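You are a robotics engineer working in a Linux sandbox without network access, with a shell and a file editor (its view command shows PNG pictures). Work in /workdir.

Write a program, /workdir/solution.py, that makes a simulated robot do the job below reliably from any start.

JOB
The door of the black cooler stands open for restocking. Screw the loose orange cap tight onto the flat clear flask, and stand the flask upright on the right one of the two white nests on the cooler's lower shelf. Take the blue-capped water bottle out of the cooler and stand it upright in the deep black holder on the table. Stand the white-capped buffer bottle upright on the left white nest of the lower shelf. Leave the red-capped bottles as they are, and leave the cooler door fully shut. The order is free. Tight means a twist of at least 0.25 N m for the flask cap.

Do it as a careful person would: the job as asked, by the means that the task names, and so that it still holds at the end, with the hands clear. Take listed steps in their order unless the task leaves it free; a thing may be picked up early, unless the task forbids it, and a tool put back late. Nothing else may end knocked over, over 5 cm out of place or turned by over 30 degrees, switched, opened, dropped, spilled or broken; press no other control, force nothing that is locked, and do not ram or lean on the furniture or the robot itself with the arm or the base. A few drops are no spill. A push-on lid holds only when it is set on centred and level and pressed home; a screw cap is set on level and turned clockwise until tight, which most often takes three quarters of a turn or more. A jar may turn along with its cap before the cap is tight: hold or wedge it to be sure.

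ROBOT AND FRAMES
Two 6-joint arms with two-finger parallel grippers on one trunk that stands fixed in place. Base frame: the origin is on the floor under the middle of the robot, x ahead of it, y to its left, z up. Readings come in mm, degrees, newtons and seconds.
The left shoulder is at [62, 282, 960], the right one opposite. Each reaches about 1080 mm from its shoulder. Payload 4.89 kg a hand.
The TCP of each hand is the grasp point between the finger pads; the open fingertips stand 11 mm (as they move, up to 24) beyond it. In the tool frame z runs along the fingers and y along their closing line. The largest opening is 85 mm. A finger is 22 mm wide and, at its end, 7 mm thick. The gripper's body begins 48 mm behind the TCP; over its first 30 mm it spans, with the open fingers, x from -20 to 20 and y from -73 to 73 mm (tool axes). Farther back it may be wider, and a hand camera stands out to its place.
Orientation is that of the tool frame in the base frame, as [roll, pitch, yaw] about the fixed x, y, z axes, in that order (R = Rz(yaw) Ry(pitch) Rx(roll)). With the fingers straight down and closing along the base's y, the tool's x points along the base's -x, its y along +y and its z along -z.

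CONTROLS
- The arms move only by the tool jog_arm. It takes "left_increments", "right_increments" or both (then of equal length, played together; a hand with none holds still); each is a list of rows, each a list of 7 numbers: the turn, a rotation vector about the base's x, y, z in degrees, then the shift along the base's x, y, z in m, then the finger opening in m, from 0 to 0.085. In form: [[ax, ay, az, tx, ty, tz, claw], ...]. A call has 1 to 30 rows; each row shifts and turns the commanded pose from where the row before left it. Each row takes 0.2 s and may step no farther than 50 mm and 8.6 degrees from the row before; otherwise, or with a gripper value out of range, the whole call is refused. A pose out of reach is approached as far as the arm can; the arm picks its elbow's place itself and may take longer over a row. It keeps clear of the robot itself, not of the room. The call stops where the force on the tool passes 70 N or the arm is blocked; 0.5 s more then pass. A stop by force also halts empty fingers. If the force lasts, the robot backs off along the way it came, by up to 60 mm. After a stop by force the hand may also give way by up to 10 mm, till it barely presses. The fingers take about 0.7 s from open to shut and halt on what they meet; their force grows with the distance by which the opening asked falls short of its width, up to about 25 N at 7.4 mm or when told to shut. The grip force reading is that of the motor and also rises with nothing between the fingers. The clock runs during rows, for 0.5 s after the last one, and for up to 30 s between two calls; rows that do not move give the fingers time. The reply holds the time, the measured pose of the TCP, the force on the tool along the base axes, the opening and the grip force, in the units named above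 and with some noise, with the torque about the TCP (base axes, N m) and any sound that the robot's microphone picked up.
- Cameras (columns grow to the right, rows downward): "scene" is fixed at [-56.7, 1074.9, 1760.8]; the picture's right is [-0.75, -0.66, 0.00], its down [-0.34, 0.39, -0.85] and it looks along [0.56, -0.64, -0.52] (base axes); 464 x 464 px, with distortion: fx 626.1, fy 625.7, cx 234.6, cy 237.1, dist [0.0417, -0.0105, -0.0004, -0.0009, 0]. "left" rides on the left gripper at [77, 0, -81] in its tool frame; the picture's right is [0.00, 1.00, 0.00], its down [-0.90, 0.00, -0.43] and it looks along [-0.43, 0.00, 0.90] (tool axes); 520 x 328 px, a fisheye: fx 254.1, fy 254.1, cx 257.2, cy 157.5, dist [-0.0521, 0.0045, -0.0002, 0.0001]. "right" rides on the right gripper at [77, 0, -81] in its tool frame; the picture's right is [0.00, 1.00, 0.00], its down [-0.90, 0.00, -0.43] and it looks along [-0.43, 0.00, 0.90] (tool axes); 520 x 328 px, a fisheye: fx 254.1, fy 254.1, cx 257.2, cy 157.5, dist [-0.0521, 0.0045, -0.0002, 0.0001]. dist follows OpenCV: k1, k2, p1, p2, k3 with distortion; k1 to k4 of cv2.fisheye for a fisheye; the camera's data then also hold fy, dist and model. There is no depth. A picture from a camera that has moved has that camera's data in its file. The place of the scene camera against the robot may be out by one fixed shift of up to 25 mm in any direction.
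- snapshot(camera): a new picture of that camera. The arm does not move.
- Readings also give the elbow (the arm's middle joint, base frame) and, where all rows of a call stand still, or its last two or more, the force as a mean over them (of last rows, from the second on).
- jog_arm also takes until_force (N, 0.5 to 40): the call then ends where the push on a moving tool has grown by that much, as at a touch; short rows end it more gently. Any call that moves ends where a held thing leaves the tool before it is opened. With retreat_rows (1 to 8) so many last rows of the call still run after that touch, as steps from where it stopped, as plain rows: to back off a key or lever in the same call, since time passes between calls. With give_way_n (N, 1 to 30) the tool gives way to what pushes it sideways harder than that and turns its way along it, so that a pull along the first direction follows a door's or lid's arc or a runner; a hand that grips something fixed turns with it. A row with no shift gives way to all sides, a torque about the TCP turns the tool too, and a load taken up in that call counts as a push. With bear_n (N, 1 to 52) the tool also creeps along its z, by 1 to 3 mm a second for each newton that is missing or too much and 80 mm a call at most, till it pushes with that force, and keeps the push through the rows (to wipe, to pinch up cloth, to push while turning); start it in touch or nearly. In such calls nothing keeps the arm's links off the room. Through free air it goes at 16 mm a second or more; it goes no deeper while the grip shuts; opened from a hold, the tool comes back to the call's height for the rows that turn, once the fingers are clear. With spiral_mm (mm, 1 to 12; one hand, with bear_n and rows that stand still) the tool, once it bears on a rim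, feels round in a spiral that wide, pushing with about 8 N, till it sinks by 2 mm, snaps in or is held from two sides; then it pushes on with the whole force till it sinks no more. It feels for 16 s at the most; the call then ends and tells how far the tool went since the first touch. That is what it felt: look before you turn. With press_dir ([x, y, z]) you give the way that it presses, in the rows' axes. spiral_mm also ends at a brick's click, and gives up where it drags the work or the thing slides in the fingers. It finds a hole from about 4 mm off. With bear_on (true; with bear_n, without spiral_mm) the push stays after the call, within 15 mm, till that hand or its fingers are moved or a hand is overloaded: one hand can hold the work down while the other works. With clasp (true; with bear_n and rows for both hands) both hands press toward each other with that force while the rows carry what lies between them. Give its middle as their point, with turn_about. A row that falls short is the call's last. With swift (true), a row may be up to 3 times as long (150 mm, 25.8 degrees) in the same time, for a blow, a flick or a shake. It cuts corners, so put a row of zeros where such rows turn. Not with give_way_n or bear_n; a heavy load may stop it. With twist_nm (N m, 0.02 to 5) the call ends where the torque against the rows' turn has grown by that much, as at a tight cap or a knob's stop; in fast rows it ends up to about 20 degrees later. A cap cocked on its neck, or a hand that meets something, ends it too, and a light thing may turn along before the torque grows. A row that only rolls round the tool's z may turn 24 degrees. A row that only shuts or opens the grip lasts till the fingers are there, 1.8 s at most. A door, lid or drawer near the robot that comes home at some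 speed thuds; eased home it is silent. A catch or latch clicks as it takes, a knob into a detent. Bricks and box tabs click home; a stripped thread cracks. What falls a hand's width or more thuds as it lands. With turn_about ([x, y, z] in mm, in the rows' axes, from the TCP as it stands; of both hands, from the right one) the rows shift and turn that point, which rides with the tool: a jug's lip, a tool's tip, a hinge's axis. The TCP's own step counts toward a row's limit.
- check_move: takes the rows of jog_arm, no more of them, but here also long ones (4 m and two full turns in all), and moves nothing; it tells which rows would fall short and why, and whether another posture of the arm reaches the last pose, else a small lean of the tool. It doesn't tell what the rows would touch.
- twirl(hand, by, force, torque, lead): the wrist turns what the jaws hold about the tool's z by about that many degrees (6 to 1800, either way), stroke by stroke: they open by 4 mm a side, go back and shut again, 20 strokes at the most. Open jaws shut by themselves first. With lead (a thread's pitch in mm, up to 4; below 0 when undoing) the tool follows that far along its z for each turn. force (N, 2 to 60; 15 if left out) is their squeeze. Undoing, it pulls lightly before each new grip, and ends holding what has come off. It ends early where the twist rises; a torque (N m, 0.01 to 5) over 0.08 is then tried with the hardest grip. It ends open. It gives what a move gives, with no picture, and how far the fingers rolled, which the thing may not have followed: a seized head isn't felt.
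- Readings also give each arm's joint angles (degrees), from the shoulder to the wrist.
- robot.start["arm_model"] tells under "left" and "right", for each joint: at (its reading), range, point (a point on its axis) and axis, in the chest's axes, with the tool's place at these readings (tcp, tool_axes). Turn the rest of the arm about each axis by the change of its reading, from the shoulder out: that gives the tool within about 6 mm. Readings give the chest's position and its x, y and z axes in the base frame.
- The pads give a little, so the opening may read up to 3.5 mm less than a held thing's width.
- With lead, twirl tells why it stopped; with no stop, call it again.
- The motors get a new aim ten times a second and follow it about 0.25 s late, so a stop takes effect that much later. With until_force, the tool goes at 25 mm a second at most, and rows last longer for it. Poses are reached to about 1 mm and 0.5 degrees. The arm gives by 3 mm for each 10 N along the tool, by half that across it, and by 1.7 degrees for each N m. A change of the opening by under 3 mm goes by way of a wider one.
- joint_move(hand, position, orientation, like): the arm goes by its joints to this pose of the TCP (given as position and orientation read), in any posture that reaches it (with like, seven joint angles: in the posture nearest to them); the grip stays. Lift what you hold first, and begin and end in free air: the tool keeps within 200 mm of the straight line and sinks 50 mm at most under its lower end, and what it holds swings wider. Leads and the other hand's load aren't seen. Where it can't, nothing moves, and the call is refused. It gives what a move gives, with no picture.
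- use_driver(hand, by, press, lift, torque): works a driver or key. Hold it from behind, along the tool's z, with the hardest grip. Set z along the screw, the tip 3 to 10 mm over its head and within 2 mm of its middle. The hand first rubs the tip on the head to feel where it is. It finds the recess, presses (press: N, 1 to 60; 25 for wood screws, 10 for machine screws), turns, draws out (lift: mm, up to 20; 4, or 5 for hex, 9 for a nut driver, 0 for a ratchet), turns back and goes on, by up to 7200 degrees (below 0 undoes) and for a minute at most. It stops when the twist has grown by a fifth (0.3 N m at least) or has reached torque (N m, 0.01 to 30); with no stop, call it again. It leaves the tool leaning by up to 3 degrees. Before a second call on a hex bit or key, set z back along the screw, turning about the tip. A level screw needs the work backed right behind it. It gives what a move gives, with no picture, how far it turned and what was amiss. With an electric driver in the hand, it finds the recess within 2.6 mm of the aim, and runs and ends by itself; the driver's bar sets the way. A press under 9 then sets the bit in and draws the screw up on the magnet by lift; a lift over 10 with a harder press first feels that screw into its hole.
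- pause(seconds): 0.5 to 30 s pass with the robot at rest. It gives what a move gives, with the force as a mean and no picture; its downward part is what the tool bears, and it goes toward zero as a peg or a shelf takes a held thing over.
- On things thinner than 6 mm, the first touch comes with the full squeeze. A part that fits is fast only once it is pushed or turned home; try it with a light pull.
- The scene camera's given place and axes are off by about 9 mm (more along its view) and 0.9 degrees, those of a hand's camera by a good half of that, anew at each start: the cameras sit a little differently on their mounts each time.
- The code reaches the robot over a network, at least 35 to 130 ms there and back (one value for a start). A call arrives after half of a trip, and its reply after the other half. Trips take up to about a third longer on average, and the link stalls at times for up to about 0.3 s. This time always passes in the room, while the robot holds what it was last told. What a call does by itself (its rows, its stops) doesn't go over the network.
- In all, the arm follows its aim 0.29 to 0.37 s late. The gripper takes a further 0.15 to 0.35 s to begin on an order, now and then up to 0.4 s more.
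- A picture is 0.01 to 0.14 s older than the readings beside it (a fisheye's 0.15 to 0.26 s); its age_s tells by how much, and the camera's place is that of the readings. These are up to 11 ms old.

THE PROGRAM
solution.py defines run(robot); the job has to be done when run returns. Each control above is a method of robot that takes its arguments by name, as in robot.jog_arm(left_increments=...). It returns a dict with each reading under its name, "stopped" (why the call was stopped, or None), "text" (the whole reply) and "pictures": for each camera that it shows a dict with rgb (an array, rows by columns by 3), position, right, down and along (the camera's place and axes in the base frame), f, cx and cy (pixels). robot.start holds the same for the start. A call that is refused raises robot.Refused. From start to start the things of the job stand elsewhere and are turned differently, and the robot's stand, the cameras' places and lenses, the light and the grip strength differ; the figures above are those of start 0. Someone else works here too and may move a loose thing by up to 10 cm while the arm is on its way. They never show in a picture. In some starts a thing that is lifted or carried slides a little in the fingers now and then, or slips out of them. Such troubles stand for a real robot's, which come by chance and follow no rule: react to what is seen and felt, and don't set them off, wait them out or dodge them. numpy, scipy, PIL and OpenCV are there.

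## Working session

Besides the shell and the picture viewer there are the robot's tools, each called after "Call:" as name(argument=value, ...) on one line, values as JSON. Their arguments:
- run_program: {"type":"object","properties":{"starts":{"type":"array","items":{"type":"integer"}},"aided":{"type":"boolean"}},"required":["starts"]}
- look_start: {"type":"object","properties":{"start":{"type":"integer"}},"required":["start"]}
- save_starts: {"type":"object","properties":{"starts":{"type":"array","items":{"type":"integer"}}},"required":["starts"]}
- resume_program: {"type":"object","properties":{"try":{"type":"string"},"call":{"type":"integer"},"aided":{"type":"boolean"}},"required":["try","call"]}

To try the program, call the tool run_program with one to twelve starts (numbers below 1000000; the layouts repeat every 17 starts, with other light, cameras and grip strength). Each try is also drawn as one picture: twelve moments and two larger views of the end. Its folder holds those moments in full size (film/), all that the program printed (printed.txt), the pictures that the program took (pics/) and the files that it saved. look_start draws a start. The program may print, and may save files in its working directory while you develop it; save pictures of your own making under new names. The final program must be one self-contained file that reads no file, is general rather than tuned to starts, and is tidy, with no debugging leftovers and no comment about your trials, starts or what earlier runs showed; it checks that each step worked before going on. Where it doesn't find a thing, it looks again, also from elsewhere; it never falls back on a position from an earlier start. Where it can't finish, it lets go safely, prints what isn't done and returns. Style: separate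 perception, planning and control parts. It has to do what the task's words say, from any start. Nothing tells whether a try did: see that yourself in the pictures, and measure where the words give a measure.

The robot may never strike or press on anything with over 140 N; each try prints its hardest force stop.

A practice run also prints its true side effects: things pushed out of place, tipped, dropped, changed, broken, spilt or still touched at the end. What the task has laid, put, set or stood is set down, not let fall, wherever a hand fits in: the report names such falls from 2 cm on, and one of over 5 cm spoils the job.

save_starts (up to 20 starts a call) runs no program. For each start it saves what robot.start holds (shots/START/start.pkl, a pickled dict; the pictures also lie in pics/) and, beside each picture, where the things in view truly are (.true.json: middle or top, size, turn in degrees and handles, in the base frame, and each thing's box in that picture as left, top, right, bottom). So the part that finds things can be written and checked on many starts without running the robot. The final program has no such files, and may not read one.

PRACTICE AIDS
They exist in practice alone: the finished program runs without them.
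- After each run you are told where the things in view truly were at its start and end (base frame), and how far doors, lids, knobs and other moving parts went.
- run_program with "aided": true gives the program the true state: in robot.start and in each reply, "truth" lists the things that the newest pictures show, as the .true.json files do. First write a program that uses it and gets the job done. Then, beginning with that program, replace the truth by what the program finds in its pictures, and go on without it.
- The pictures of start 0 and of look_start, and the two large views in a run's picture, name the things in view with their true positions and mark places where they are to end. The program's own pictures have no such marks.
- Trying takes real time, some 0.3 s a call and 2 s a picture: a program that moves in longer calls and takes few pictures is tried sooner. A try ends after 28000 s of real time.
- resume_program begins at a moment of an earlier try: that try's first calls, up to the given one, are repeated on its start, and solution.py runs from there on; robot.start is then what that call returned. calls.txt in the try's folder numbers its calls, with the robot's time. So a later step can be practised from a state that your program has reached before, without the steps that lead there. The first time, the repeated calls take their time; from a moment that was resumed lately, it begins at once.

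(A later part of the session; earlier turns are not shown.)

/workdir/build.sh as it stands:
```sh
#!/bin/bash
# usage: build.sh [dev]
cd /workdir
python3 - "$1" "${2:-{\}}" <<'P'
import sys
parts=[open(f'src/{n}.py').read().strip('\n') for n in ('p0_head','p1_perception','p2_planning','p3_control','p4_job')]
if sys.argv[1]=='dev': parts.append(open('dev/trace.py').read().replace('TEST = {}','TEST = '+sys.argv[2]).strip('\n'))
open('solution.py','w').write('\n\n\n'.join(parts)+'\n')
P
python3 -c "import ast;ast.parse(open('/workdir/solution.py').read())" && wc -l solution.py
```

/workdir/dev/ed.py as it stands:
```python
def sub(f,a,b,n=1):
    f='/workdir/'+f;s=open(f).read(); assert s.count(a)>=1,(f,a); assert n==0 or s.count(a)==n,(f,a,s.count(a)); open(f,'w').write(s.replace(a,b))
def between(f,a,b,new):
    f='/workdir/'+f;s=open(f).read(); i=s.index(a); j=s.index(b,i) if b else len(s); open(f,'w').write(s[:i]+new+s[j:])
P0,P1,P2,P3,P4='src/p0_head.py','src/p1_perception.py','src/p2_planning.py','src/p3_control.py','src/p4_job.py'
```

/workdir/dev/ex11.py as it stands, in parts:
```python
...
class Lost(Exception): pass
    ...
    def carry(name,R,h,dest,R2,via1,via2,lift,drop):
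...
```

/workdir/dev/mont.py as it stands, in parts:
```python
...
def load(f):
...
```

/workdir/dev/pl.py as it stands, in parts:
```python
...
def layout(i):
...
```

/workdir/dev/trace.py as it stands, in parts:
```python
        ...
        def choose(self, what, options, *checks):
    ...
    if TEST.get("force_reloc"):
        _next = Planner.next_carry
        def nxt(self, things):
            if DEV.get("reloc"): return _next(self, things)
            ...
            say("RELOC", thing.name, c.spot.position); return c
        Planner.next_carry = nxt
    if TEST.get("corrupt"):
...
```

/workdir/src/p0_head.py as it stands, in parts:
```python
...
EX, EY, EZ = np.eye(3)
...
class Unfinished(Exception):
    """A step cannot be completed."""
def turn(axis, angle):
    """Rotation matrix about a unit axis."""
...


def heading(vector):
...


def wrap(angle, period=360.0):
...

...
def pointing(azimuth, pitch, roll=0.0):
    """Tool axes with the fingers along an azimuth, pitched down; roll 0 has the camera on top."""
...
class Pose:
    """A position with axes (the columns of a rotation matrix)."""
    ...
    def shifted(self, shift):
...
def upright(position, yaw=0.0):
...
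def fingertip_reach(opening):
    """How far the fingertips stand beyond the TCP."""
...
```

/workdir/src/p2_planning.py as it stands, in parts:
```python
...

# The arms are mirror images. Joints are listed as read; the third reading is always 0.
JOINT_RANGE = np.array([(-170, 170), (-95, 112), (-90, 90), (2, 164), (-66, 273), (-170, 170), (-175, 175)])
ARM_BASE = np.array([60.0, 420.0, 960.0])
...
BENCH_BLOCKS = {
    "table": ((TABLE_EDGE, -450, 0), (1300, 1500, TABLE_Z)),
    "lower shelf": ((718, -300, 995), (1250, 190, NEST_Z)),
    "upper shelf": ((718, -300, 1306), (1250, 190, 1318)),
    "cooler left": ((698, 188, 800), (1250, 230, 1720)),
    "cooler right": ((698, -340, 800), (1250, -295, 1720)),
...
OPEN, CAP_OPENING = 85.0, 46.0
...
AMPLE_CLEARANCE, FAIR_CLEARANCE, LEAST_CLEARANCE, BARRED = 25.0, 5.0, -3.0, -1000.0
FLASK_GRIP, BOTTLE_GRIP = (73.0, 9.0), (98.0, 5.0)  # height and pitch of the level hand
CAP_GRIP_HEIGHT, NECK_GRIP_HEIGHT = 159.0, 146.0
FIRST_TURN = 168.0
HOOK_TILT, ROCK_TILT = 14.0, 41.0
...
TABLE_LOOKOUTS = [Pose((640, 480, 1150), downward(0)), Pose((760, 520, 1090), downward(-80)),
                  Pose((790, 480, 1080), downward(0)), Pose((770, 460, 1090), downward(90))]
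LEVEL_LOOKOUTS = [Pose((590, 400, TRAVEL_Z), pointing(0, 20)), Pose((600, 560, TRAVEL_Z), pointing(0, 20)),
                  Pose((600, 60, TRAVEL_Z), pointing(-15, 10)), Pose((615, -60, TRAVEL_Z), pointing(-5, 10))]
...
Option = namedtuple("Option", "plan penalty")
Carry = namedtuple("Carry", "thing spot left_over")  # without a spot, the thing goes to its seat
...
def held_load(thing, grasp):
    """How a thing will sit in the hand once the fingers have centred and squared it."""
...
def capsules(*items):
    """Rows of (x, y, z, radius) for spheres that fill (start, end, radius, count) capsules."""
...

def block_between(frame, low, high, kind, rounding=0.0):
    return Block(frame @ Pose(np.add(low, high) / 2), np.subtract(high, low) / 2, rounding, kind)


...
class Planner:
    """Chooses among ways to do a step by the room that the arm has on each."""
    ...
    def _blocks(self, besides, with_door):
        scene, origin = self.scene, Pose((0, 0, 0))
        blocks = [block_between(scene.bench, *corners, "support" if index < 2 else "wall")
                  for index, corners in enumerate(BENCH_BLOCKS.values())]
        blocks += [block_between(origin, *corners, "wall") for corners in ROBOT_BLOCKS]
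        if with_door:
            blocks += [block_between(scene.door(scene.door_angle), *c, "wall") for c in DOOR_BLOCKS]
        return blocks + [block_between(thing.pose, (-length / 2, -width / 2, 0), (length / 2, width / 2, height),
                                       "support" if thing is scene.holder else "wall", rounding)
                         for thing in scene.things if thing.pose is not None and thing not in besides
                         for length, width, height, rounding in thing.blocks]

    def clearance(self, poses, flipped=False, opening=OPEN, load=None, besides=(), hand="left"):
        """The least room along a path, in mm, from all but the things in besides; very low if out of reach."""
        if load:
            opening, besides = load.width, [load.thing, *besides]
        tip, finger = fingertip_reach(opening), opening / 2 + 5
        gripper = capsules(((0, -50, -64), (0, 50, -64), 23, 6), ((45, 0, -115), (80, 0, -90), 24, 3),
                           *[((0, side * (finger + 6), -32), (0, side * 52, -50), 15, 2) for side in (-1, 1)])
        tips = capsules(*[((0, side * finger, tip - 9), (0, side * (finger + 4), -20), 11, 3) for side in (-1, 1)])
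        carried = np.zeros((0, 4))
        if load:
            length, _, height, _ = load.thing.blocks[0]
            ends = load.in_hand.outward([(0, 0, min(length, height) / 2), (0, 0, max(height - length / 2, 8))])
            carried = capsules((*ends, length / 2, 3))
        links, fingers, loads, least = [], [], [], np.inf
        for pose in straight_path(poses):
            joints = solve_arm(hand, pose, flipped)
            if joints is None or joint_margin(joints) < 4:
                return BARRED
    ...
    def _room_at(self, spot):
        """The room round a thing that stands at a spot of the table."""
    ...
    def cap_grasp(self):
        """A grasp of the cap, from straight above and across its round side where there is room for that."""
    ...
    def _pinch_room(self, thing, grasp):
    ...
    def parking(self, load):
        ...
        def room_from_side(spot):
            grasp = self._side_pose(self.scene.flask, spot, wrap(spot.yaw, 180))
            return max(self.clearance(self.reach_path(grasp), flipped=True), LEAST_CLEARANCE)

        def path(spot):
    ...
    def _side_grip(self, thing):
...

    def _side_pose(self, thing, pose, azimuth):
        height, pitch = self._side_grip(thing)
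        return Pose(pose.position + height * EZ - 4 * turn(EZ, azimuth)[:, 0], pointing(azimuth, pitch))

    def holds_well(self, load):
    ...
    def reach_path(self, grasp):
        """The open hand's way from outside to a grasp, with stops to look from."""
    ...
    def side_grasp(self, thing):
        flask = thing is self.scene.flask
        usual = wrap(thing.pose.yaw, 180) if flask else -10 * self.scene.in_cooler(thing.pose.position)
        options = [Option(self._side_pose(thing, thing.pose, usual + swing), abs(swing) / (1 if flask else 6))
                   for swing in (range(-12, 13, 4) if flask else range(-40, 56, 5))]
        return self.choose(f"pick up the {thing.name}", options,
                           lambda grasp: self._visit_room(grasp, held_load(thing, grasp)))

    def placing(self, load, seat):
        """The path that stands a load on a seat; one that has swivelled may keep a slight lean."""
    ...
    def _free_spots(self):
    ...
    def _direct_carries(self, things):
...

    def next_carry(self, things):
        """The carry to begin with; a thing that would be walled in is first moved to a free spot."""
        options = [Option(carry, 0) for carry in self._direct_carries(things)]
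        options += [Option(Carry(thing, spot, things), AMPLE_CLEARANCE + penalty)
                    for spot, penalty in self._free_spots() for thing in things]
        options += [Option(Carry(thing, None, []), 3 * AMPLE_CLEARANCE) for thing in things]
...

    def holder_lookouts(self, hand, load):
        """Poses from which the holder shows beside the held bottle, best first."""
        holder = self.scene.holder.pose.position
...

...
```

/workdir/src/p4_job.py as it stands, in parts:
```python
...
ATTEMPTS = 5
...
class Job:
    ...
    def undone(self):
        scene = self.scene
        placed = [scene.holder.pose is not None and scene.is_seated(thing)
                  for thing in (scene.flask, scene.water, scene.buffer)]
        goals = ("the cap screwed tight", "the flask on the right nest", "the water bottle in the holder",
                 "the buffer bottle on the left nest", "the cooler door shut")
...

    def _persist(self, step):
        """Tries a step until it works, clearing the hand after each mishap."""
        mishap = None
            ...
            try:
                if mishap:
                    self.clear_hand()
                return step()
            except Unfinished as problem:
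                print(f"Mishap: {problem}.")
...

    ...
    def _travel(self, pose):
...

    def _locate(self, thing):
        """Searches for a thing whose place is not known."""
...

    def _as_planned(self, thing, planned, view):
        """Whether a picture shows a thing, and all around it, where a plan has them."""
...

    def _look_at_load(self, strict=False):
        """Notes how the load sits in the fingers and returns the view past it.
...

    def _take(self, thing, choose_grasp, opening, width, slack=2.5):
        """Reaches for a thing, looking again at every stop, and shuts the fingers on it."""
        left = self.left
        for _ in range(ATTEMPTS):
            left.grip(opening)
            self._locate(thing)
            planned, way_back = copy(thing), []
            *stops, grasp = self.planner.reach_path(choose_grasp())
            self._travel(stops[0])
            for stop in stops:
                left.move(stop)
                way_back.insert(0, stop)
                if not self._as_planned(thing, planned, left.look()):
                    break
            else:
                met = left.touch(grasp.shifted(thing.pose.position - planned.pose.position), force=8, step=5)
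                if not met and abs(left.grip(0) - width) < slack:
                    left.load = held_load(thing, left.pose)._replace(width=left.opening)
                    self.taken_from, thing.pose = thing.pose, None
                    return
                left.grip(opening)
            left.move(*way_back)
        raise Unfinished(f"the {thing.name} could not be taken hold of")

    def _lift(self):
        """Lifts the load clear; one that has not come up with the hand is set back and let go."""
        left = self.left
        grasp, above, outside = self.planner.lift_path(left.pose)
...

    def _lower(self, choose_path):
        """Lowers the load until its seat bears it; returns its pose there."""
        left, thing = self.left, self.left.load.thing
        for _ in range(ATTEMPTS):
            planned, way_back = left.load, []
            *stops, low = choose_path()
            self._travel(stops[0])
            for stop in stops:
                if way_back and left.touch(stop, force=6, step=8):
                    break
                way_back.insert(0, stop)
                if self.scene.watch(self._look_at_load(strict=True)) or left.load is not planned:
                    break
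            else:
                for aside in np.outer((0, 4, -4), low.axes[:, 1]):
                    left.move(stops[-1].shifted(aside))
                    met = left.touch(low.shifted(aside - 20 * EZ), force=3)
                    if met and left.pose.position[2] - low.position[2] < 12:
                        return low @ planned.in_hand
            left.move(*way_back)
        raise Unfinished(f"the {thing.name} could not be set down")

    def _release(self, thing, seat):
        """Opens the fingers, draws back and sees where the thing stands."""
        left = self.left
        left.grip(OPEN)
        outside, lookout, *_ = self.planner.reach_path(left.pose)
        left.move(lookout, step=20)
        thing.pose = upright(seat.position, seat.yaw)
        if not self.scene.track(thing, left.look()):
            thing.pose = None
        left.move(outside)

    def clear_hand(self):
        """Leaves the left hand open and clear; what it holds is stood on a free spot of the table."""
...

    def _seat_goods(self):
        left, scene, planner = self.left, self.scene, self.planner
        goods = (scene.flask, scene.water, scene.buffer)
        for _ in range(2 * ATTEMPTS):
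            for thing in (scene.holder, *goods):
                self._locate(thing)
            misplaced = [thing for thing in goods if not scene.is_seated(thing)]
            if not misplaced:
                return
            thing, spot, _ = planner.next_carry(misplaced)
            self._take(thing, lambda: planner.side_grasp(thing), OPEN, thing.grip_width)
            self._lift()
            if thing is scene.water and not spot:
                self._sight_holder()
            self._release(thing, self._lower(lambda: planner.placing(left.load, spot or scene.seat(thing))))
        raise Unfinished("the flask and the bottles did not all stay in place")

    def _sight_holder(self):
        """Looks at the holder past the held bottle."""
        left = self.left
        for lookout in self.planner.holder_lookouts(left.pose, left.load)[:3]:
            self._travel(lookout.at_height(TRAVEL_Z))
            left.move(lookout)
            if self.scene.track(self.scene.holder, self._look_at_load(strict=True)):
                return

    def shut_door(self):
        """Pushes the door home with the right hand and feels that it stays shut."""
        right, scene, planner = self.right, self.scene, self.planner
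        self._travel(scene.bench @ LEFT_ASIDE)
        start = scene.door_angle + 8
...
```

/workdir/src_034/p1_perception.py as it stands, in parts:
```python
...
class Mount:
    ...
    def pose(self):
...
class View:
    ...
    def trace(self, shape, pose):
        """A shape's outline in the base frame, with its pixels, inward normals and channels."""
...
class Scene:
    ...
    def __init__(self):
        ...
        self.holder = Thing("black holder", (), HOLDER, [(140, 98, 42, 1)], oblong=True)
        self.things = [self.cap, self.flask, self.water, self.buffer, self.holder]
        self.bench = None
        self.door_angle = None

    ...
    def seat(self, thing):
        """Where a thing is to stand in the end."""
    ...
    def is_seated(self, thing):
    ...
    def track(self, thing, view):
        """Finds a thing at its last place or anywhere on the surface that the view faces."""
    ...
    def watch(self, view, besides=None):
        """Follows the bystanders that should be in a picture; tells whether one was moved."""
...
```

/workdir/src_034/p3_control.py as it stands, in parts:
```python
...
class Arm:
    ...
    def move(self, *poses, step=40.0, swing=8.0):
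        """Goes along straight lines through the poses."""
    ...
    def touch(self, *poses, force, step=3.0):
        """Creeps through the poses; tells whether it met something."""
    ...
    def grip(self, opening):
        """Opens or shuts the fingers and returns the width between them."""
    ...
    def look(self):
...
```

```bash
cd /workdir; grep -l "_lower {'until_force': 6}.*as much" runs/0[23]*/log.txt; grep -c "_take {'until_force': 8}.*as much" runs/0[23]*/log.txt | grep -v ":0"; cp -r src src_038; cd dev; cat > e1.py <<'E'
from ed import *
sub(P2,"(-90, 90), (2, 164),","(-90, 90), (2, 154),")
sub(P2,"# The arms are mirror images. Joints are listed as read; the third reading is always 0.\n",
 "# The arms are mirror images. Joints are listed as read; the third reading is always 0, and the\n# elbow's range ends where the arm would fold onto itself.\n")
sub(P2,'''        tip, finger = fingertip_reach(opening), opening / 2 + 5
        gripper = capsules(((0, -50, -64), (0, 50, -64), 23, 6), ((45, 0, -115), (80, 0, -90), 24, 3),
                           *[((0, side * (finger + 6), -32), (0, side * 52, -50), 15, 2) for side in (-1, 1)])
        tips = capsules(*[((0, side * finger, tip - 9), (0, side * (finger + 4), -20), 11, 3) for side in (-1, 1)])
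        carried = np.zeros((0, 4))
''','''        gripper, tips = gripper_spheres(opening)
        carried = np.zeros((0, 4))
''')
sub(P2,'''def block_between(frame,''','''def gripper_spheres(opening):
    """The gripper in its tool frame: its body with the camera and its clamp, and its fingertips."""
    tip, finger = fingertip_reach(opening), opening / 2 + 5
    clamp = [turn(EZ, angle) @ (42, 0, -109) for angle in range(0, 361, 45)]
    body = capsules(((0, -50, -64), (0, 50, -64), 23, 6), ((45, 0, -115), (80, 0, -90), 24, 3),
                    *[(start, end, 14, 2) for start, end in zip(clamp, clamp[1:])][::1],
                    *[((0, side * (finger + 6), -32), (0, side * 52, -50), 15, 2) for side in (-1, 1)])
    tips = capsules(*[((0, side * finger, tip - 9), (0, side * (finger + 4), -20), 11, 3) for side in (-1, 1)])
    return body, tips


def block_between(frame,''')
sub(P2,'''    clamp = [turn(EZ, angle) @ (42, 0, -109) for angle in range(0, 361, 45)]
''','''    clamp = [turn(EZ, angle) @ (42, 0, -109) for angle in range(0, 360, 24)]
''')
sub(P2,'''*[(start, end, 14, 2) for start, end in zip(clamp, clamp[1:])][::1],''','''*[(point, point, 14, 1) for point in clamp],''')
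sub(P2,'''"support" if thing is scene.holder else "wall", rounding)''','''"support" if thing is scene.holder and scene.water in besides else "wall", rounding)''')
between(P2,"    def next_carry(self, things):","    def holder_lookouts",'''    def _best_carry(self, options):
        return self.choose("carry the things to their seats", options, partial(self.room_ahead, Planner.plan_carrying))

    def direct_carry(self, things):
        """The carry to begin with, so that all things can go straight to their seats."""
        return self._best_carry([Option(carry, 0) for carry in self._direct_carries(things)])

    def freeing_carry(self, things):
        """A carry that moves a thing out of the way; failing that, any that can be done."""
        options = [Option(Carry(thing, spot, things + [thing] * (thing not in things)), penalty)
                   for spot, penalty in self._free_spots() for thing in self.scene.goods]
        return self._best_carry(options + [Option(Carry(thing, None, []), 2 * AMPLE_CLEARANCE) for thing in things])

''')
sub(P1,'''        self.things = [self.cap, self.flask, self.water, self.buffer, self.holder]
''','''        self.goods = [self.flask, self.water, self.buffer]
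        self.things = [self.cap, *self.goods, self.holder]
''')
sub(P4,'''        placed = [scene.holder.pose is not None and scene.is_seated(thing)
                  for thing in (scene.flask, scene.water, scene.buffer)]
''','''        placed = [scene.holder.pose is not None and scene.is_seated(thing) for thing in scene.goods]
''')
sub(P4,'''"""Tries a step until it works, clearing the hand after each mishap."""''','''"""Tries a step until it works; after each mishap the hand is cleared and looks round."""''')
sub(P4,'''                    self.clear_hand()
                return step()''','''                    self.clear_hand()
                    self._review()
                return step()''')
between(P4,"    def _locate(self, thing):","    def _as_planned",'''    def _look_round(self):
        """Yields pictures from one lookout after another, the nearest first."""
        lookouts = [self.scene.bench @ pose for pose in (LEVEL_LOOKOUTS if self.left.flipped else TABLE_LOOKOUTS)]
        return map(self._look_from, sorted(lookouts, key=self.left.pose.distance))

    def _locate(self, thing):
        """Searches for a thing whose place is not known."""
        if thing.pose is None and not any(self.scene.track(thing, view) for view in self._look_round()):
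            raise Unfinished(f"the {thing.name} was not found")

    def _review(self):
        """Looks at all things again; tells whether one was moved."""
        return any([self.scene.watch(view) for view in self._look_round()])

''')
between(P4,"    def _take(self, thing,","    def _lift(self):",'''    def _take(self, thing, choose_grasp, opening, width, slack=2.5):
        """Reaches for a thing, looking again at every stop, and shuts the fingers on it."""
        left = self.left
        for _ in range(ATTEMPTS):
            left.grip(opening)
            self._locate(thing)
            planned, way_back = copy(thing), []
            *stops, grasp = self.planner.reach_path(choose_grasp())
            self._travel(stops[0])
            for stop in stops:
                left.move(stop)
                way_back.insert(0, stop)
                if not self._as_planned(thing, planned, left.look()):
                    break
            else:
                met = left.touch(grasp.shifted(thing.pose.position - planned.pose.position), force=8, step=5)
                if not met and abs(left.grip(0) - width) < slack:
                    left.load = held_load(thing, left.pose)._replace(width=left.opening)
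                    self.taken_from, thing.pose = thing.pose, None
                    return
                left.grip(opening)
                left.move(*way_back)
                break
            left.move(*way_back)
        raise Unfinished(f"the {thing.name} could not be taken hold of")

''')
between(P4,"    def _lower(self, choose_path):","    def _release(",'''    def _lower(self, choose_path):
        """Lowers the load until its seat bears it, planning anew where it sees a change; returns its pose there."""
        left, thing = self.left, self.left.load.thing
        for _ in range(ATTEMPTS):
            planned, way_back, changed = left.load, [], False
            *stops, low = choose_path()
            self._travel(stops[0])
            for stop in stops:
                if way_back and left.touch(stop, force=6, step=8):
                    break
                way_back.insert(0, stop)
                changed = self.scene.watch(self._look_at_load(strict=True)) or left.load is not planned
                if changed:
                    break
            else:
                if self._feel_for_seat(stops[-1], low):
                    return low @ planned.in_hand
            left.move(*way_back)
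            if not changed:
                break
        raise Unfinished(f"the {thing.name} could not be set down")

    def _feel_for_seat(self, above, low):
        """Goes down until the load is borne at the right height, stepping aside from a rim."""
        left = self.left
        for aside in np.outer((0, 4, -4), low.axes[:, 1]):
            left.move(above.shifted(aside))
            if left.touch(low.shifted(aside - 20 * EZ), force=3) and left.pose.position[2] - low.position[2] < 12:
                return True
        return False

''')
between(P4,"    def _seat_goods(self):","    def _sight_holder",'''    def _seat_goods(self):
        scene = self.scene
        for _ in range(3 * ATTEMPTS):
            for thing in (scene.holder, *scene.goods):
                self._locate(thing)
            misplaced = [thing for thing in scene.goods if not scene.is_seated(thing)]
            if misplaced:
                self._carry(self._choose_carry(misplaced))
            elif not self._review():
                return
        raise Unfinished("the flask and the bottles did not all stay in place")

    def _choose_carry(self, things):
        """Moves a thing out of the way only if a second look shows that there is no other way."""
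        for _ in range(2):
            with suppress(NoWay):
                return self.planner.direct_carry(things)
            if not self._review():
                break
        return self.planner.freeing_carry(things)

    def _carry(self, carry):
        scene, planner, thing = self.scene, self.planner, carry.thing
        self._take(thing, lambda: planner.side_grasp(thing), OPEN, thing.grip_width)
        self._lift()
        if thing is scene.water and not carry.spot:
            self._sight_holder()
        self._release(thing, self._lower(lambda: planner.placing(self.left.load, carry.spot or scene.seat(thing))))

''')
sub('dev/trace.py','''        _next = Planner.next_carry
''','''        _next = Planner.direct_carry
''')
sub('dev/trace.py','''Planner.next_carry = nxt''','''Planner.direct_carry = nxt''')
E
python3 e1.py; grep -n "next_carry" *.py ../src/*.py | cut -c1-200; cat pl.py; cat t22.py
```

```text
runs/038_start1/log.txt
e1.py:30:between(P2,"    def next_carry(self, things):","    def holder_lookouts",'''    def _best_carry(self, options):
e1.py:161:sub('dev/trace.py','''        _next = Planner.next_carry
e1.py:164:sub('dev/trace.py','''Planner.next_carry = nxt''','''Planner.direct_carry = nxt''')
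e40.py:207:    def next_carry(self, things):
e40.py:248:sub(P4,"thing = planner.next_to_carry(misplaced)","thing, spot, _ = planner.next_carry(misplaced)")
e42.py:29:        _next = Planner.next_carry
e42.py:35:        Planner.next_carry = nxt
pl.py:38:        t0=time.time();t,spot,_=pl.next_carry(todo)
import sys,json,time,pickle
exec(''.join(open(f'/workdir/src/{n}.py').read() for n in ('p0_head','p1_perception','p2_planning')))
np.set_printoptions(precision=0,suppress=True,linewidth=220)
STOP=False
def layout(i):
    th={}
    for c in ['scene','left','right']:
        for t in json.load(open(f'/workdir/shots/{i}/pics/000_{c}.true.json'))['things']: th[t['name']]=t
    sc=Scene()
    def P(n):
        t=th[n]
        return upright(np.array(t['top'])-[0,0,6*('holder' in n)],t['yaw']+90) if 'top' in t else upright((*t['centre'][:2],t['foot_top_z'][0]),t['yaw'])
    sc.bench=Pose(np.array(th['lower left cooler nest']['top'])-LEFT_NEST);sc.cap.pose=sc.bench@Pose((850,500,800))
    sc.flask.pose=P('culture flask');sc.buffer.pose=P('buffer bottle');sc.holder.pose=P('deep plate holder seat')
    sc.water.pose=P('sterile water bottle') if 'sterile water bottle' in th else sc.bench@Pose(LEFT_NEST+[20,-15,0])
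    sc.door_angle=65
    return sc
def simulate(sc,verbose=True):
    pl=Planner(sc);out=[];B=sc.bench
    t0=time.time()
    if pl.flask_should_move():
        g=pl.neck_grasp();load=held_load(sc.flask,g);p=pl.skimming_path(g,sc.flask.pose);sc.flask.pose=sc.flask.pose.shifted(p[1].position-p[0].position)
        out.append(f'MOVE pitch{g.pitch:.0f} q{wrap(heading(load.in_hand.inverse().axes[:,1]),180):.0f} c{pl.clearance(p,load=load):.0f} to{B.inward(sc.flask.pose.position)[:2]} t{time.time()-t0:.0f}')
    g=pl.cap_grasp();out.append(f'cap p{g.pitch:.0f} y{wrap(g.yaw+180):.0f} c{pl.clearance(pl.reach_path(g),opening=46,besides=[sc.cap]):.0f}')
    load=held_load(sc.cap,g);sc.cap.pose=None
    yaw,lean=pl.hooking(load);h=(pl.cap_on_neck(yaw,lean)@load.in_hand.inverse()).at_height(HOVER_Z)
    out.append(f'hook y{wrap(h.yaw+180):.0f} c{pl.clearance([h],opening=29):.0f}')
    sc.flask.top=SEATED_TOP;g=pl.turning_grasp(FIRST_TURN);out.append(f'neck y{wrap(g.yaw+180):.0f} c{pl.clearance(pl.reach_path(g),opening=45,besides=[sc.flask]):.0f}')
    g=g.turned(EZ,-FIRST_TURN,g.position);load=Load(sc.flask,g.inverse()@sc.flask.pose,28.5);sc.flask.pose=None;sc.flask.top=SCREWED_TOP
    p=pl.hanging_path(g,load);out.append(f'hang c{pl.clearance(p,opening=29,load=load):.0f}')
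    m=pl.meeting(load);out.append(f'q6 {solve_arm("left",m)[6]:.0f}')
    load=Load(sc.flask,m.turned(EZ,-105,m.position).inverse()@m@load.in_hand,28.5)
    p=pl.parking(load);sc.flask.pose=p[-1]@load.in_hand;out.append(f'park {B.inward(sc.flask.pose.position)[:2]} y{wrap(sc.flask.pose.yaw,180):.0f} h{wrap(p[-1].yaw+180):.0f}')
    at=FLIP_END
    for k in range(6):
        todo=[t for t in (sc.flask,sc.water,sc.buffer) if not sc.is_seated(t)]
        if not todo: break
        t0=time.time();t,spot,_=pl.next_carry(todo)
        if spot: out.append(f'RELOC {B.inward(spot.position)[:2]} t{time.time()-t0:.0f}')
        g=pl.side_grasp(t);load=held_load(t,g);c=pl._visit_room(g,load);r=pl.clearance(pl.route(at,pl.reach_path(g)[0]),True)
        t.pose=None;at=pl.lift_path(g)[-1];lk=''
        if t is sc.water:
            L=pl.holder_lookouts(at,load);lk=f' lk{len(L)}'
            if L: at=L[0].at_height(TRAVEL_Z);lk+=str(L[0].position-sc.holder.pose.position)
        so=B.inward(pl.stopover(load)[-1].position)[:2] if STOP else ''
        p=pl.placing(load,spot or sc.seat(t));c2=pl._visit_room(p[-1],load);r2=pl.clearance(pl.route(at,p[0]),True,72,load)
        t.pose=p[-1]@load.in_hand;at=pl.reach_path(p[-1])[0]
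        out.append(f'{t.name[:3]} a{heading(g.axes[:,2]):.0f} c{c:.0f} r{r:.0f}{lk} > a{heading(p[-1].axes[:,2]):.0f} c{c2:.0f} r{r2:.0f} d{t.pose.distance(sc.seat(t)):.0f} so{so}')
    out.append(f'aside {pl.clearance(pl.route(at,B@LEFT_ASIDE),True):.0f} door {pl.door_arc(73).args}')
    out.append('look '+' '.join(f'{pl.clearance([B@l],True):.0f}' for l in LEVEL_LOOKOUTS)+' / '+' '.join(f'{pl.clearance([B@l]):.0f}' for l in [COOLER_LOOKOUT,COOLER_CORNER]+TABLE_LOOKOUTS)+' / '+' '.join(f'{pl.clearance([l]):.0f}' for l in BENCH_LOOKOUTS))
    return out
if __name__=='__main__':
    for i in map(int,sys.argv[1:] or range(17)):
        sc=layout(i);t0=time.time()
        try: out=simulate(sc)
        except Unfinished as e: out=['FAIL '+str(e)]
        print(i,sc.bench.position[:2],' | '.join(out),f'{time.time()-t0:.0f}s')
import sys
sys.argv,ARGS=sys.argv[:1],sys.argv[1:]
src=open('pl.py').read().split("if __name__")[0];exec(src)
import re
def rand_layout(rng,offs):
    sc=Scene();B=sc.bench=Pose((*offs[rng.integers(len(offs))],0));sc.door_angle=65
    sc.cap.pose=B@Pose((850,500,800))
    while True:
        f=upright((rng.uniform(800,900),rng.uniform(315,450),800),rng.uniform(-180,180))
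        b=upright((rng.uniform(635,815),rng.uniform(545,680),800))
        h=upright((rng.uniform(655,730),rng.uniform(325,480),800),0)
        sc.flask.pose,sc.buffer.pose,sc.holder.pose=B@f,B@b,B@h
        pl=Planner(sc)
        def gap(a,o):
            L,W=a.blocks[0][:2];r=a.blocks[0][3]
            pts=a.pose.outward([(x*(L/2-r),y*(W/2-r),10) for x in np.linspace(-1,1,7) for y in np.linspace(-1,1,5)])
            l,w,hh,rr=o.blocks[0]
            return block_distance(block_between(o.pose,(-l/2,-w/2,0),(l/2,w/2,hh),'w',rr),np.column_stack([pts,np.full(len(pts),r)])).min()
        T=[sc.flask,sc.buffer,sc.holder,sc.cap]
        if min(gap(a,o) for a in T for o in T if a is not o)>8: break
    sc.water.pose=B@Pose((rng.uniform(770,840),rng.uniform(-25,25),NEST_Z))
    return sc
if __name__=='__main__':
    rng=np.random.default_rng(int(ARGS[0]));offs=eval(ARGS[2]) if len(ARGS)>2 else [(x,y) for x in(-50,0,50) for y in (-50,0,50)]
    for k in range(int(ARGS[1])):
        sc=rand_layout(rng,offs);B=sc.bench
        desc=f"{k} B{B.position[:2]} f{B.inward(sc.flask.pose.position)[:2]}{sc.flask.pose.yaw:.0f} b{B.inward(sc.buffer.pose.position)[:2]} h{B.inward(sc.holder.pose.position)[:2]} w{B.inward(sc.water.pose.position)[:2]}"
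        try:
            out=' | '.join(simulate(sc))
            low=[m for m in re.findall(r' [cr](-?\d+)',out) if int(m)<4]
            if low or 'lk0' in out or '-1000' in out or 'MOVE' in out or 'RELOC' in out: print(desc,'LOW',out,flush=True)
        except Unfinished as e: print(desc,'FAIL',e,flush=True)
    print('done')
```

```bash
cd /workdir/dev; python3 - <<'E'
from ed import *
sub('dev/pl.py',"t0=time.time();t,spot,_=pl.next_carry(todo)","t0=time.time()\n        try: t,spot,_=pl.direct_carry(todo)\n        except NoWay: t,spot,_=pl.freeing_carry(todo)")
E
export OMP_NUM_THREADS=1; (python3 pl.py 0 1 2 3 4 5 6 7 8 > /tmp/a.txt & python3 pl.py 9 10 11 12 13 14 15 16 > /tmp/b.txt; wait); cat /tmp/a.txt /tmp/b.txt | sed 's/ so / /g; s/| look.*//' | cut -c1-420; tail -1 /tmp/b.txt | sed 's/.*| look//'
```

```text
0 [0. 0.] cap p90 y0 c23 | hook y-67 c45 | neck y30 c63 | hang c54 | q6 51 | park [820. 440.] y-15 h79 | fla a-15 c15 r52 > a-12 c21 r21 d0 | wat a-5 c27 r39 lk13[-189. -210.  150.] > a0 c37 r80 d0 | buf a0 c42 r43 > a-6 c26 r50 d0 | aside 77 door (548, 0.3) 
1 [0. 0.] cap p90 y-75 c13 | hook y2 c45 | neck y30 c92 | hang c41 | q6 -18 | park [820. 440.] y0 h25 | fla a0 c11 r77 > a-12 c21 r40 d0 | wat a-5 c27 r39 lk13[-189. -210.  150.] > a0 c40 r64 d0 | buf a0 c41 r71 > a-6 c26 r56 d0 | aside 77 door (548, 0.3) 
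2 [0. 0.] MOVE pitch90 q-90 c28 to[837. 394.] t2 | cap p90 y-75 c23 | hook y87 c45 | neck y30 c79 | hang c36 | q6 77 | park [740. 490.] y0 h-60 | fla a0 c24 r77 > a-12 c21 r40 d0 | wat a-5 c27 r39 lk14[-189. -210.  150.] > a0 c38 r71 d0 | buf a0 c34 r34 > a-6 c26 r41 d0 | aside 77 door (548, 0.3) 
3 [ 0. 50.] cap p90 y15 c26 | hook y25 c45 | neck y30 c48 | hang c48 | q6 139 | park [780. 340.] y0 h2 | fla a0 c28 r56 > a-12 c26 r37 d0 | wat a0 c28 r40 lk4[-150. -240.  150.] > a0 c40 r84 d0 | buf a35 c17 r65 > a-9 c27 r20 d0 | aside 76 door (548, 0.3) 
4 [50. 50.] MOVE pitch90 q-90 c14 to[813. 396.] t3 | cap p90 y-105 c29 | hook y-87 c45 | neck y30 c75 | hang c13 | q6 71 | park [740. 490.] y15 h-51 | fla a15 c32 r77 > a-12 c27 r42 d0 | wat a-10 c28 r41 lk17[-189. -210.  150.] > a0 c40 r54 d0 | buf a20 c32 r88 > a-12 c26 r32 d0 | aside 73 door (548, 0.3) 
5 [0. 0.] cap p90 y-45 c9 | hook y-4 c45 | neck y30 c92 | hang c51 | q6 -12 | park [740. 540.] y15 h46 | fla a15 c15 r77 > a-12 c21 r40 d0 | wat a-5 c27 r39 lk12[-189. -210.  150.] > a0 c40 r88 d0 | buf a25 c29 r55 > a-6 c26 r29 d0 | aside 77 door (548, 0.3) 
6 [ 0. 50.] cap p90 y-45 c23 | hook y-62 c45 | neck y30 c84 | hang c50 | q6 46 | park [820. 440.] y-15 h74 | fla a-15 c18 r62 > a-9 c13 r19 d0 | wat a-10 c29 r18 lk9[-189. -210.  150.] > a0 c35 r75 d0 | buf a0 c34 r35 > a-9 c27 r34 d0 | aside 76 door (548, 0.3) 
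7 [-50.  50.] MOVE pitch90 q-90 c24 to[824. 393.] t2 | cap p90 y-75 c26 | hook y-16 c45 | neck y30 c70 | hang c23 | q6 0 | park [740. 540.] y-0 h43 | fla a-0 c35 r77 > a-12 c23 r40 d0 | wat a-5 c31 r39 lk4[-150. -240.  150.] > a-12 c26 r81 d0 | buf a45 c24 r50 > a-6 c30 r25 d0 | aside 77 door (500, 0.3) 
8 [0. 0.] cap p90 y90 c7 | hook y-54 c44 | neck y30 c44 | hang c18 | q6 38 | park [820. 440.] y-15 h66 | fla a-15 c-1 r52 > a-12 c21 r21 d0 | wat a-5 c27 r39 lk11[-189. -210.  150.] > a0 c36 r88 d0 | buf a10 c29 r86 > a-6 c26 r29 d0 | aside 77 door (548, 0.3) 
9 [50.  0.] cap p90 y0 c23 | hook y0 c37 | neck y30 c37 | hang c37 | q6 -16 | park [740. 490.] y0 h27 | fla a0 c12 r77 > a-12 c24 r41 d0 | wat a0 c27 r40 lk15[-189. -210.  150.] > a0 c40 r88 d0 | buf a0 c39 r39 > a-6 c29 r56 d0 | aside 77 door (548, 0.22) 
10 [0. 0.] cap p90 y45 c25 | hook y49 c45 | neck y30 c74 | hang c47 | q6 115 | park [820. 490.] y0 h-22 | fla a0 c25 r77 > a-12 c21 r34 d0 | wat a-5 c28 r39 lk13[-189. -210.  150.] > a0 c38 r77 d0 | buf a20 c31 r49 > a-6 c26 r34 d0 | aside 77 door (548, 0.3) 
11 [0. 0.] cap p90 y0 c32 | hook y81 c28 | neck y30 c49 | hang c29 | q6 83 | park [860. 340.] y0 h-54 | fla a0 c21 r38 > a-9 c13 r18 d0 | wat a-10 c42 r17 lk7[-189. -210.  150.] > a0 c36 r86 d0 | buf a20 c14 r84 > a-6 c26 r14 d0 | aside 77 door (548, 0.3) 
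12 [0. 0.] MOVE pitch90 q-90 c22 to[823. 381.] t8 | cap p90 y0 c-1 | hook y-6 c45 | neck y30 c67 | hang c22 | q6 -10 | park [820. 440.] y0 h33 | fla a-4 c7 r77 > a-12 c21 r40 d0 | wat a-5 c27 r39 lk13[-189. -210.  150.] > a0 c38 r72 d0 | buf a10 c28 r87 > a-6 c26 r28 d0 | aside 77 door (548, 0.3) 
13 [0. 0.] cap p90 y-75 c8 | hook y23 c45 | neck y30 c92 | hang c54 | q6 141 | park [860. 340.] y0 h4 | fla a4 c24 r25 > a-12 c21 r27 d0 | wat a-5 c27 r39 lk7[-189. -210.  150.] > a0 c32 r86 d0 | buf a0 c26 r74 > a-6 c26 r56 d0 | aside 77 door (548, 0.3) 
14 [0. 0.] cap p90 y0 c23 | hook y-19 c35 | neck y30 c35 | hang c35 | q6 3 | park [860. 490.] y-0 h46 | fla a-0 c20 r56 > a-12 c21 r33 d0 | wat a-10 c33 r39 lk11[-189. -210.  150.] > a0 c36 r88 d0 | buf a5 c35 r39 > a-6 c26 r48 d0 | aside 77 door (548, 0.3) 
15 [0. 0.] cap p90 y0 c34 | hook y89 c39 | neck y30 c60 | hang c54 | q6 75 | park [820. 490.] y0 h-62 | fla a0 c19 r77 > a-12 c21 r34 d0 | wat a0 c10 r39 lk11[-189. -210.  150.] > a0 c36 r87 d0 | buf a15 c29 r54 > a-6 c26 r29 d0 | aside 77 door (548, 0.3) 
16 [0. 0.] cap p90 y0 c29 | hook y19 c24 | neck y30 c24 | hang c24 | q6 145 | park [780. 340.] y15 h23 | fla a15 c14 r26 > a-12 c21 r21 d0 | wat a0 c17 r39 lk7[-189. -210.  150.] > a-6 c25 r84 d0 | buf a25 c16 r81 > a-6 c26 r24 d0 | aside 77 door (548, 0.3) 
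 81 74 90 43 / 85 92 86 42 84 92 / 92 90 90 6s
```

```bash
cd /workdir/dev; cat > t31.py <<'E'
import sys
sys.argv=sys.argv[:1]
exec(open('pl.py').read().split("if __name__")[0])
def who(pl,f):
    sc=pl.scene;out={}
    full=Planner._blocks
    names=list(BENCH_BLOCKS)+['r1','r2','r3','d1','d2']
    def call(i):
        Planner._blocks=lambda s,b,w:full(s,b,w)[i:i+1]
        try: return f()
        finally: Planner._blocks=full
    r=[call(i) for i in range(24)]
    i=int(np.argmin(r));return r[i],(names[i] if i<len(names) else i-len(names))
for i in (8,12,5,13):
    sc=layout(i);pl=Planner(sc)
    print(i,'flask',sc.flask.pose.position,sc.flask.pose.yaw,'buf',sc.buffer.pose.position,'hold',sc.holder.pose.position)
    g=pl.cap_grasp();print('  cap',wrap(g.yaw+180),g.pitch,who(pl,lambda:pl._pinch_room(sc.cap,g)))
sc=layout(8);pl=Planner(sc);sc.cap.pose=None;sc.flask.pose=None
for x in (700,740,780,820,860,900):
    row=[]
    for y in range(340,641,25):
        best=-99
        for yaw in (-30,-15,0,15,30):
            s=sc.bench@upright((x,y,800),yaw)
            best=max(best,min(pl._room_at(s),pl.clearance(pl.reach_path(pl._side_pose(sc.flask,s,yaw)),True)))
        row.append(best)
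    print(x,np.array(row))
E
python3 t31.py
```

```text
8 flask [819. 355. 800.] 36.0 buf [775. 564. 800.] hold [690. 386. 800.]
  cap 90.0 90.0 (np.float64(6.801729698669369), 5)
12 flask [879. 402. 800.] -96.00000000000001 buf [781. 560. 800.] hold [690. 359. 800.]
  cap -90.0 90.0 (np.float64(-1.549880328917503), 5)
5 flask [884. 418. 800.] 86.0 buf [700. 654. 800.] hold [722. 420. 800.]
  cap -45.0 90.0 (np.float64(9.453142323406844), 1)
13 flask [868. 415. 800.] 113.0 buf [699. 571. 800.] hold [690. 444. 800.]
  cap -75.0 90.0 (np.float64(8.189993215576731), 1)
700 [-48. -65. -65. -65. -40. -15.  10.   8.  -3.  -7.  -3.   9.  23.]
740 [-48. -65. -65. -65. -40. -15.  -0. -22. -40. -47. -38. -20.  -1.]
780 [-25. -25. -25. -25. -24.  -9.  -8. -33. -57. -65. -56. -42. -20.]
820 [  1.  -7.  -7.  -6.  -1.  -6.  -9. -32. -33. -37. -42. -47. -48.]
860 [ -6.  -7.  -7.  -6.  -7.  -7.  -6. -21. -46. -45. -49. -57. -52.]
900 [  1.  -2.  -2.   1.   1.   1.   1.  -4. -27. -43. -50. -60. -50.]
```

```bash
cd /workdir/dev; cat > e2.py <<'E'
from ed import *
sub(P2,'''FLASK_GRIP, BOTTLE_GRIP = (73.0, 9.0), (98.0, 5.0)  # height and pitch of the level hand
''','''FLASK_GRIP, BOTTLE_GRIP = (73.0, 9.0), (98.0, 5.0)  # height and pitch of the level hand
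STEEPER = 8.0  # more pitch that lifts the camera's clamp over the holder
''')
sub(P2,'''    def _side_pose(self, thing, pose, azimuth):
        height, pitch = self._side_grip(thing)
        return Pose(pose.position + height * EZ - 4 * turn(EZ, azimuth)[:, 0], pointing(azimuth, pitch))
''','''    def _side_pose(self, thing, pose, azimuth, steeper):
        height, pitch = self._side_grip(thing)
        return Pose(pose.position + height * EZ - 4 * turn(EZ, azimuth)[:, 0], pointing(azimuth, pitch + steeper))
''')
sub(P2,'''            grasp = self._side_pose(self.scene.flask, spot, wrap(spot.yaw, 180))
            return max(self.clearance(self.reach_path(grasp), flipped=True), LEAST_CLEARANCE)
''','''            grasps = [self._side_pose(self.scene.flask, spot, wrap(spot.yaw, 180), more) for more in (0, STEEPER)]
            level, steep = (self.clearance(self.reach_path(grasp), flipped=True) for grasp in grasps)
            return max(level, steep - STEEPER, LEAST_CLEARANCE)
''')
sub(P2,'''        options = [Option(self._side_pose(thing, thing.pose, usual + swing), abs(swing) / (1 if flask else 6))
                   for swing in (range(-12, 13, 4) if flask else range(-40, 56, 5))]
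''','''        ways = ([(swing, more, abs(swing) + more) for swing in range(-12, 13, 4) for more in (0, STEEPER)] if flask
                else [(swing, 0, abs(swing) / 6) for swing in range(-40, 56, 5)])
        options = [Option(self._side_pose(thing, thing.pose, usual + swing, more), penalty)
                   for swing, more, penalty in ways]
''')
sub('dev/pl.py',"a{heading(g.axes[:,2]):.0f} c{c:.0f}","a{heading(g.axes[:,2]):.0f} p{g.pitch:.0f} c{c:.0f}")
E
python3 e2.py; export OMP_NUM_THREADS=1; (python3 pl.py 0 1 2 3 4 5 6 7 8 > /tmp/a.txt & python3 pl.py 9 10 11 12 13 14 15 16 > /tmp/b.txt; wait); cat /tmp/a.txt /tmp/b.txt | sed 's/ so / /g; s/| wat.*look.* \([0-9]*s\)/ \1/; s/\] .*park/] park/' | cut -c1-420
```

```text
0 [0. 0.] park [820. 440.] y-15 h79 | fla a-15 p9 c15 r52 > a-12 c21 r21 d0  5s
1 [0. 0.] park [820. 440.] y0 h25 | fla a0 p9 c11 r77 > a-12 c21 r40 d0  6s
2 [0. 0.] park [740. 490.] y0 h-60 | fla a0 p9 c24 r77 > a-12 c21 r40 d0  5s
3 [ 0. 50.] park [780. 340.] y0 h2 | fla a0 p9 c28 r56 > a-12 c26 r37 d0  4s
4 [50. 50.] park [740. 490.] y15 h-51 | fla a15 p9 c32 r77 > a-12 c27 r42 d0  6s
5 [0. 0.] park [740. 540.] y15 h46 | fla a15 p9 c15 r77 > a-12 c21 r40 d0  5s
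6 [ 0. 50.] park [820. 440.] y-15 h74 | fla a-15 p9 c18 r62 > a-9 c13 r19 d0  5s
7 [-50.  50.] park [860. 490.] y-0 h43 | fla a-0 p9 c21 r71 > a-12 c23 r39 d0  6s
8 [0. 0.] park [820. 440.] y0 h81 | fla a0 p17 c10 r77 > a-12 c25 r39 d0  5s
9 [50.  0.] park [740. 490.] y0 h27 | fla a0 p9 c12 r77 > a-12 c24 r41 d0  5s
10 [0. 0.] park [820. 490.] y0 h-22 | fla a0 p9 c25 r77 > a-12 c21 r34 d0  3s
11 [0. 0.] park [860. 340.] y0 h-54 | fla a0 p9 c21 r38 > a-9 c13 r18 d0  5s
12 [0. 0.] park [820. 440.] y0 h33 | fla a0 p17 c15 r77 > a-12 c25 r39 d0  13s
13 [0. 0.] park [860. 340.] y0 h4 | fla a4 p9 c24 r25 > a-12 c21 r27 d0  4s
14 [0. 0.] park [860. 490.] y-0 h46 | fla a-0 p9 c20 r56 > a-12 c21 r33 d0  4s
15 [0. 0.] park [820. 490.] y0 h-62 | fla a0 p9 c19 r77 > a-12 c21 r34 d0  5s
16 [0. 0.] park [780. 340.] y15 h23 | fla a15 p9 c14 r26 > a-12 c21 r21 d0  7s
```

```bash
cd /workdir; ./build.sh dev
```

```text
2019 solution.py
```

Call:
run_program(starts=[59,63,58], aided=true)

```text
start 59: the program ran to its end; ended at 402 s after 186 calls; force stops 0; side effects: none; picture: runs/041_start59/film.png
truly, at the start (base frame, mm): culture flask middle [819.0, 355.0, 878.0], turned 36.0 degrees; sterile water bottle middle [800.0, 0.0, 1103.0], turned -90.0 degrees; deep plate holder seat top [690.0, 386.0, 806.0], turned -90.0 degrees; buffer bottle middle [775.0, 564.0, 888.0], turned 17.0 degrees; lower left cooler nest top [800.0, 0.0, 1015.0], turned -90.0 degrees; cooler door middle [408.0, -206.0, 1289.0], turned to 65.0 degrees (shut 0.0, open 120.0)
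truly, at the end (base frame, mm): culture flask middle [800.0, -136.0, 1093.0], turned -12.0 degrees; lower right cooler nest top [800.0, -135.0, 1015.0], turned -90.0 degrees; sterile water bottle middle [694.0, 389.0, 894.0], turned -85.0 degrees; deep plate holder seat top [690.0, 386.0, 806.0], turned -90.0 degrees; buffer bottle middle [800.0, 0.0, 1103.0], turned 3.0 degrees; lower left cooler nest top [800.0, 0.0, 1015.0], turned -90.0 degrees; cooler door middle [679.0, -50.0, 1289.0], turned to -0.0 degrees (shut 0.0, open 120.0); bottle cap middle [694.0, 389.0, 975.0], turned -85.0 degrees; bottle cap middle [800.0, 0.0, 1184.0], turned 3.0 degrees; deep plate holder middle [690.0, 386.0, 821.0], turned -90.0 degrees; bottle cap middle [900.0, 145.0, 1170.0], turned -86.0 degrees; medium bottle middle [900.0, 145.0, 1409.0], turned -95.0 degrees
truly, parts that move: cooler door turns from 0 (shut) to 120 (open) degrees: 65 at the start, 0 to 65 on the way, -0 at the end
[116] MOVED _release flask [ 791. -134. 1096.] -> [ 800. -136. 1093.] yaw -12.0 tilt 0 hand [ 788. -133. 1090.]
[134] BADFIND black holder [6.4 3.2 0.  0.1] 0.69
The job is done.
calls 186 t 402.1 cpu 17

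start 63: the program ran to its end; ended at 471 s after 223 calls; force stops 0; side effects: none; picture: runs/041_start63/film.png
truly, at the start (base frame, mm): culture flask middle [879.0, 402.0, 878.0], turned -96.0 degrees; lower right cooler nest top [800.0, -135.0, 1015.0], turned -90.0 degrees; sterile water bottle middle [800.0, 0.0, 1103.0], turned -90.0 degrees; deep plate holder seat top [690.0, 359.0, 806.0], turned -90.0 degrees; buffer bottle middle [781.0, 560.0, 888.0], turned 92.0 degrees; lower left cooler nest top [800.0, 0.0, 1015.0], turned -90.0 degrees; cooler door middle [408.0, -206.0, 1289.0], turned to 65.0 degrees (shut 0.0, open 120.0); bottle cap middle [781.0, 560.0, 969.0], turned 92.0 degrees
truly, at the end (base frame, mm): culture flask middle [788.0, -133.0, 1093.0], turned 168.0 degrees; lower right cooler nest top [800.0, -135.0, 1015.0], turned -90.0 degrees; sterile water bottle middle [688.0, 357.0, 894.0], turned -81.0 degrees; deep plate holder seat top [690.0, 359.0, 806.0], turned -90.0 degrees; buffer bottle middle [801.0, 0.0, 1103.0], turned 75.0 degrees; lower left cooler nest top [800.0, 0.0, 1015.0], turned -90.0 degrees; cooler door middle [679.0, -50.0, 1289.0], turned to -0.0 degrees (shut 0.0, open 120.0); bottle cap middle [688.0, 357.0, 975.0], turned -81.0 degrees; bottle cap middle [801.0, 0.0, 1184.0], turned 75.0 degrees; deep plate holder middle [690.0, 359.0, 821.0], turned -90.0 degrees; bottle cap middle [900.0, 145.0, 1170.0], turned -86.0 degrees; medium bottle middle [900.0, 145.0, 1409.0], turned -95.0 degrees
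truly, parts that move: cooler door turns from 0 (shut) to 120 (open) degrees: 65 at the start, 0 to 65 on the way, -0 at the end
[123] SLID _lift orange cap [ 76.   0. -19.] -> [ 68.   0. -20.] tilt 0 -> 1 z 1235.0
[123] SLID _lift flask [ 6. -0.  2.] -> [-1.  0.  3.] tilt 0 -> 1 z 1162.0
[124] SLID _travel orange cap [ 68.   0. -20.] -> [69.  0. -9.] tilt 1 -> 3 z 1187.0
[125]     in_hand flask change [-9.8 -0.  -1.9] tilt 2.6 err [ 5.6 -1.6  0.1] true tilt 3 yaw err 0.2
[144]     in_hand water bottle change [-30.   -0.    1.4] tilt 0.5 err [-0.3  0.6  0.4] true tilt 0 yaw err 84.8
Mishap: the water bottle slid too far in the fingers.
The job is done.
calls 223 t 471.1 cpu 29

start 58: the program ran to its end; ended at 424 s after 198 calls; force stops 0; side effects: none; picture: runs/041_start58/film.png
truly, at the start (base frame, mm): culture flask middle [789.0, 469.0, 878.0], turned 74.0 degrees; lower right cooler nest top [750.0, -85.0, 1015.0], turned -90.0 degrees; sterile water bottle middle [750.0, 50.0, 1103.0], turned -90.0 degrees; deep plate holder seat top [640.0, 433.0, 806.0], turned -90.0 degrees; buffer bottle middle [748.0, 719.0, 888.0], turned -101.0 degrees; lower left cooler nest top [750.0, 50.0, 1015.0], turned -90.0 degrees; cooler door middle [358.0, -156.0, 1289.0], turned to 65.0 degrees (shut 0.0, open 120.0)
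truly, at the end (base frame, mm): culture flask middle [750.0, -86.0, 1093.0], turned -13.0 degrees; lower right cooler nest top [750.0, -85.0, 1015.0], turned -90.0 degrees; sterile water bottle middle [639.0, 434.0, 894.0], turned -90.0 degrees; deep plate holder seat top [640.0, 433.0, 806.0], turned -90.0 degrees; buffer bottle middle [752.0, 49.0, 1103.0], turned -153.0 degrees; lower left cooler nest top [750.0, 50.0, 1015.0], turned -90.0 degrees; cooler door middle [629.0, 0.0, 1289.0], turned to -0.0 degrees (shut 0.0, open 120.0); bottle cap middle [639.0, 434.0, 975.0], turned -90.0 degrees; bottle cap middle [752.0, 49.0, 1184.0], turned -153.0 degrees; deep plate holder middle [640.0, 433.0, 821.0], turned -90.0 degrees; bottle cap middle [850.0, 195.0, 1170.0], turned -86.0 degrees; medium bottle middle [850.0, 195.0, 1409.0], turned -95.0 degrees; flask cap middle [750.0, -86.0, 1166.0], turned 13.0 degrees; medium bottle middle [850.0, 195.0, 1089.0], turned -86.0 degrees
truly, parts that move: cooler door turns from 0 (shut) to 120 (open) degrees: 65 at the start, -0 to 65 on the way, -0 at the end
[24] SLID _move_flask flask [ 1. -1. 81.] -> [-8. -2. 92.] tilt 1 -> 1 z 878.0
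The job is done.
calls 198 t 423.9 cpu 19
```

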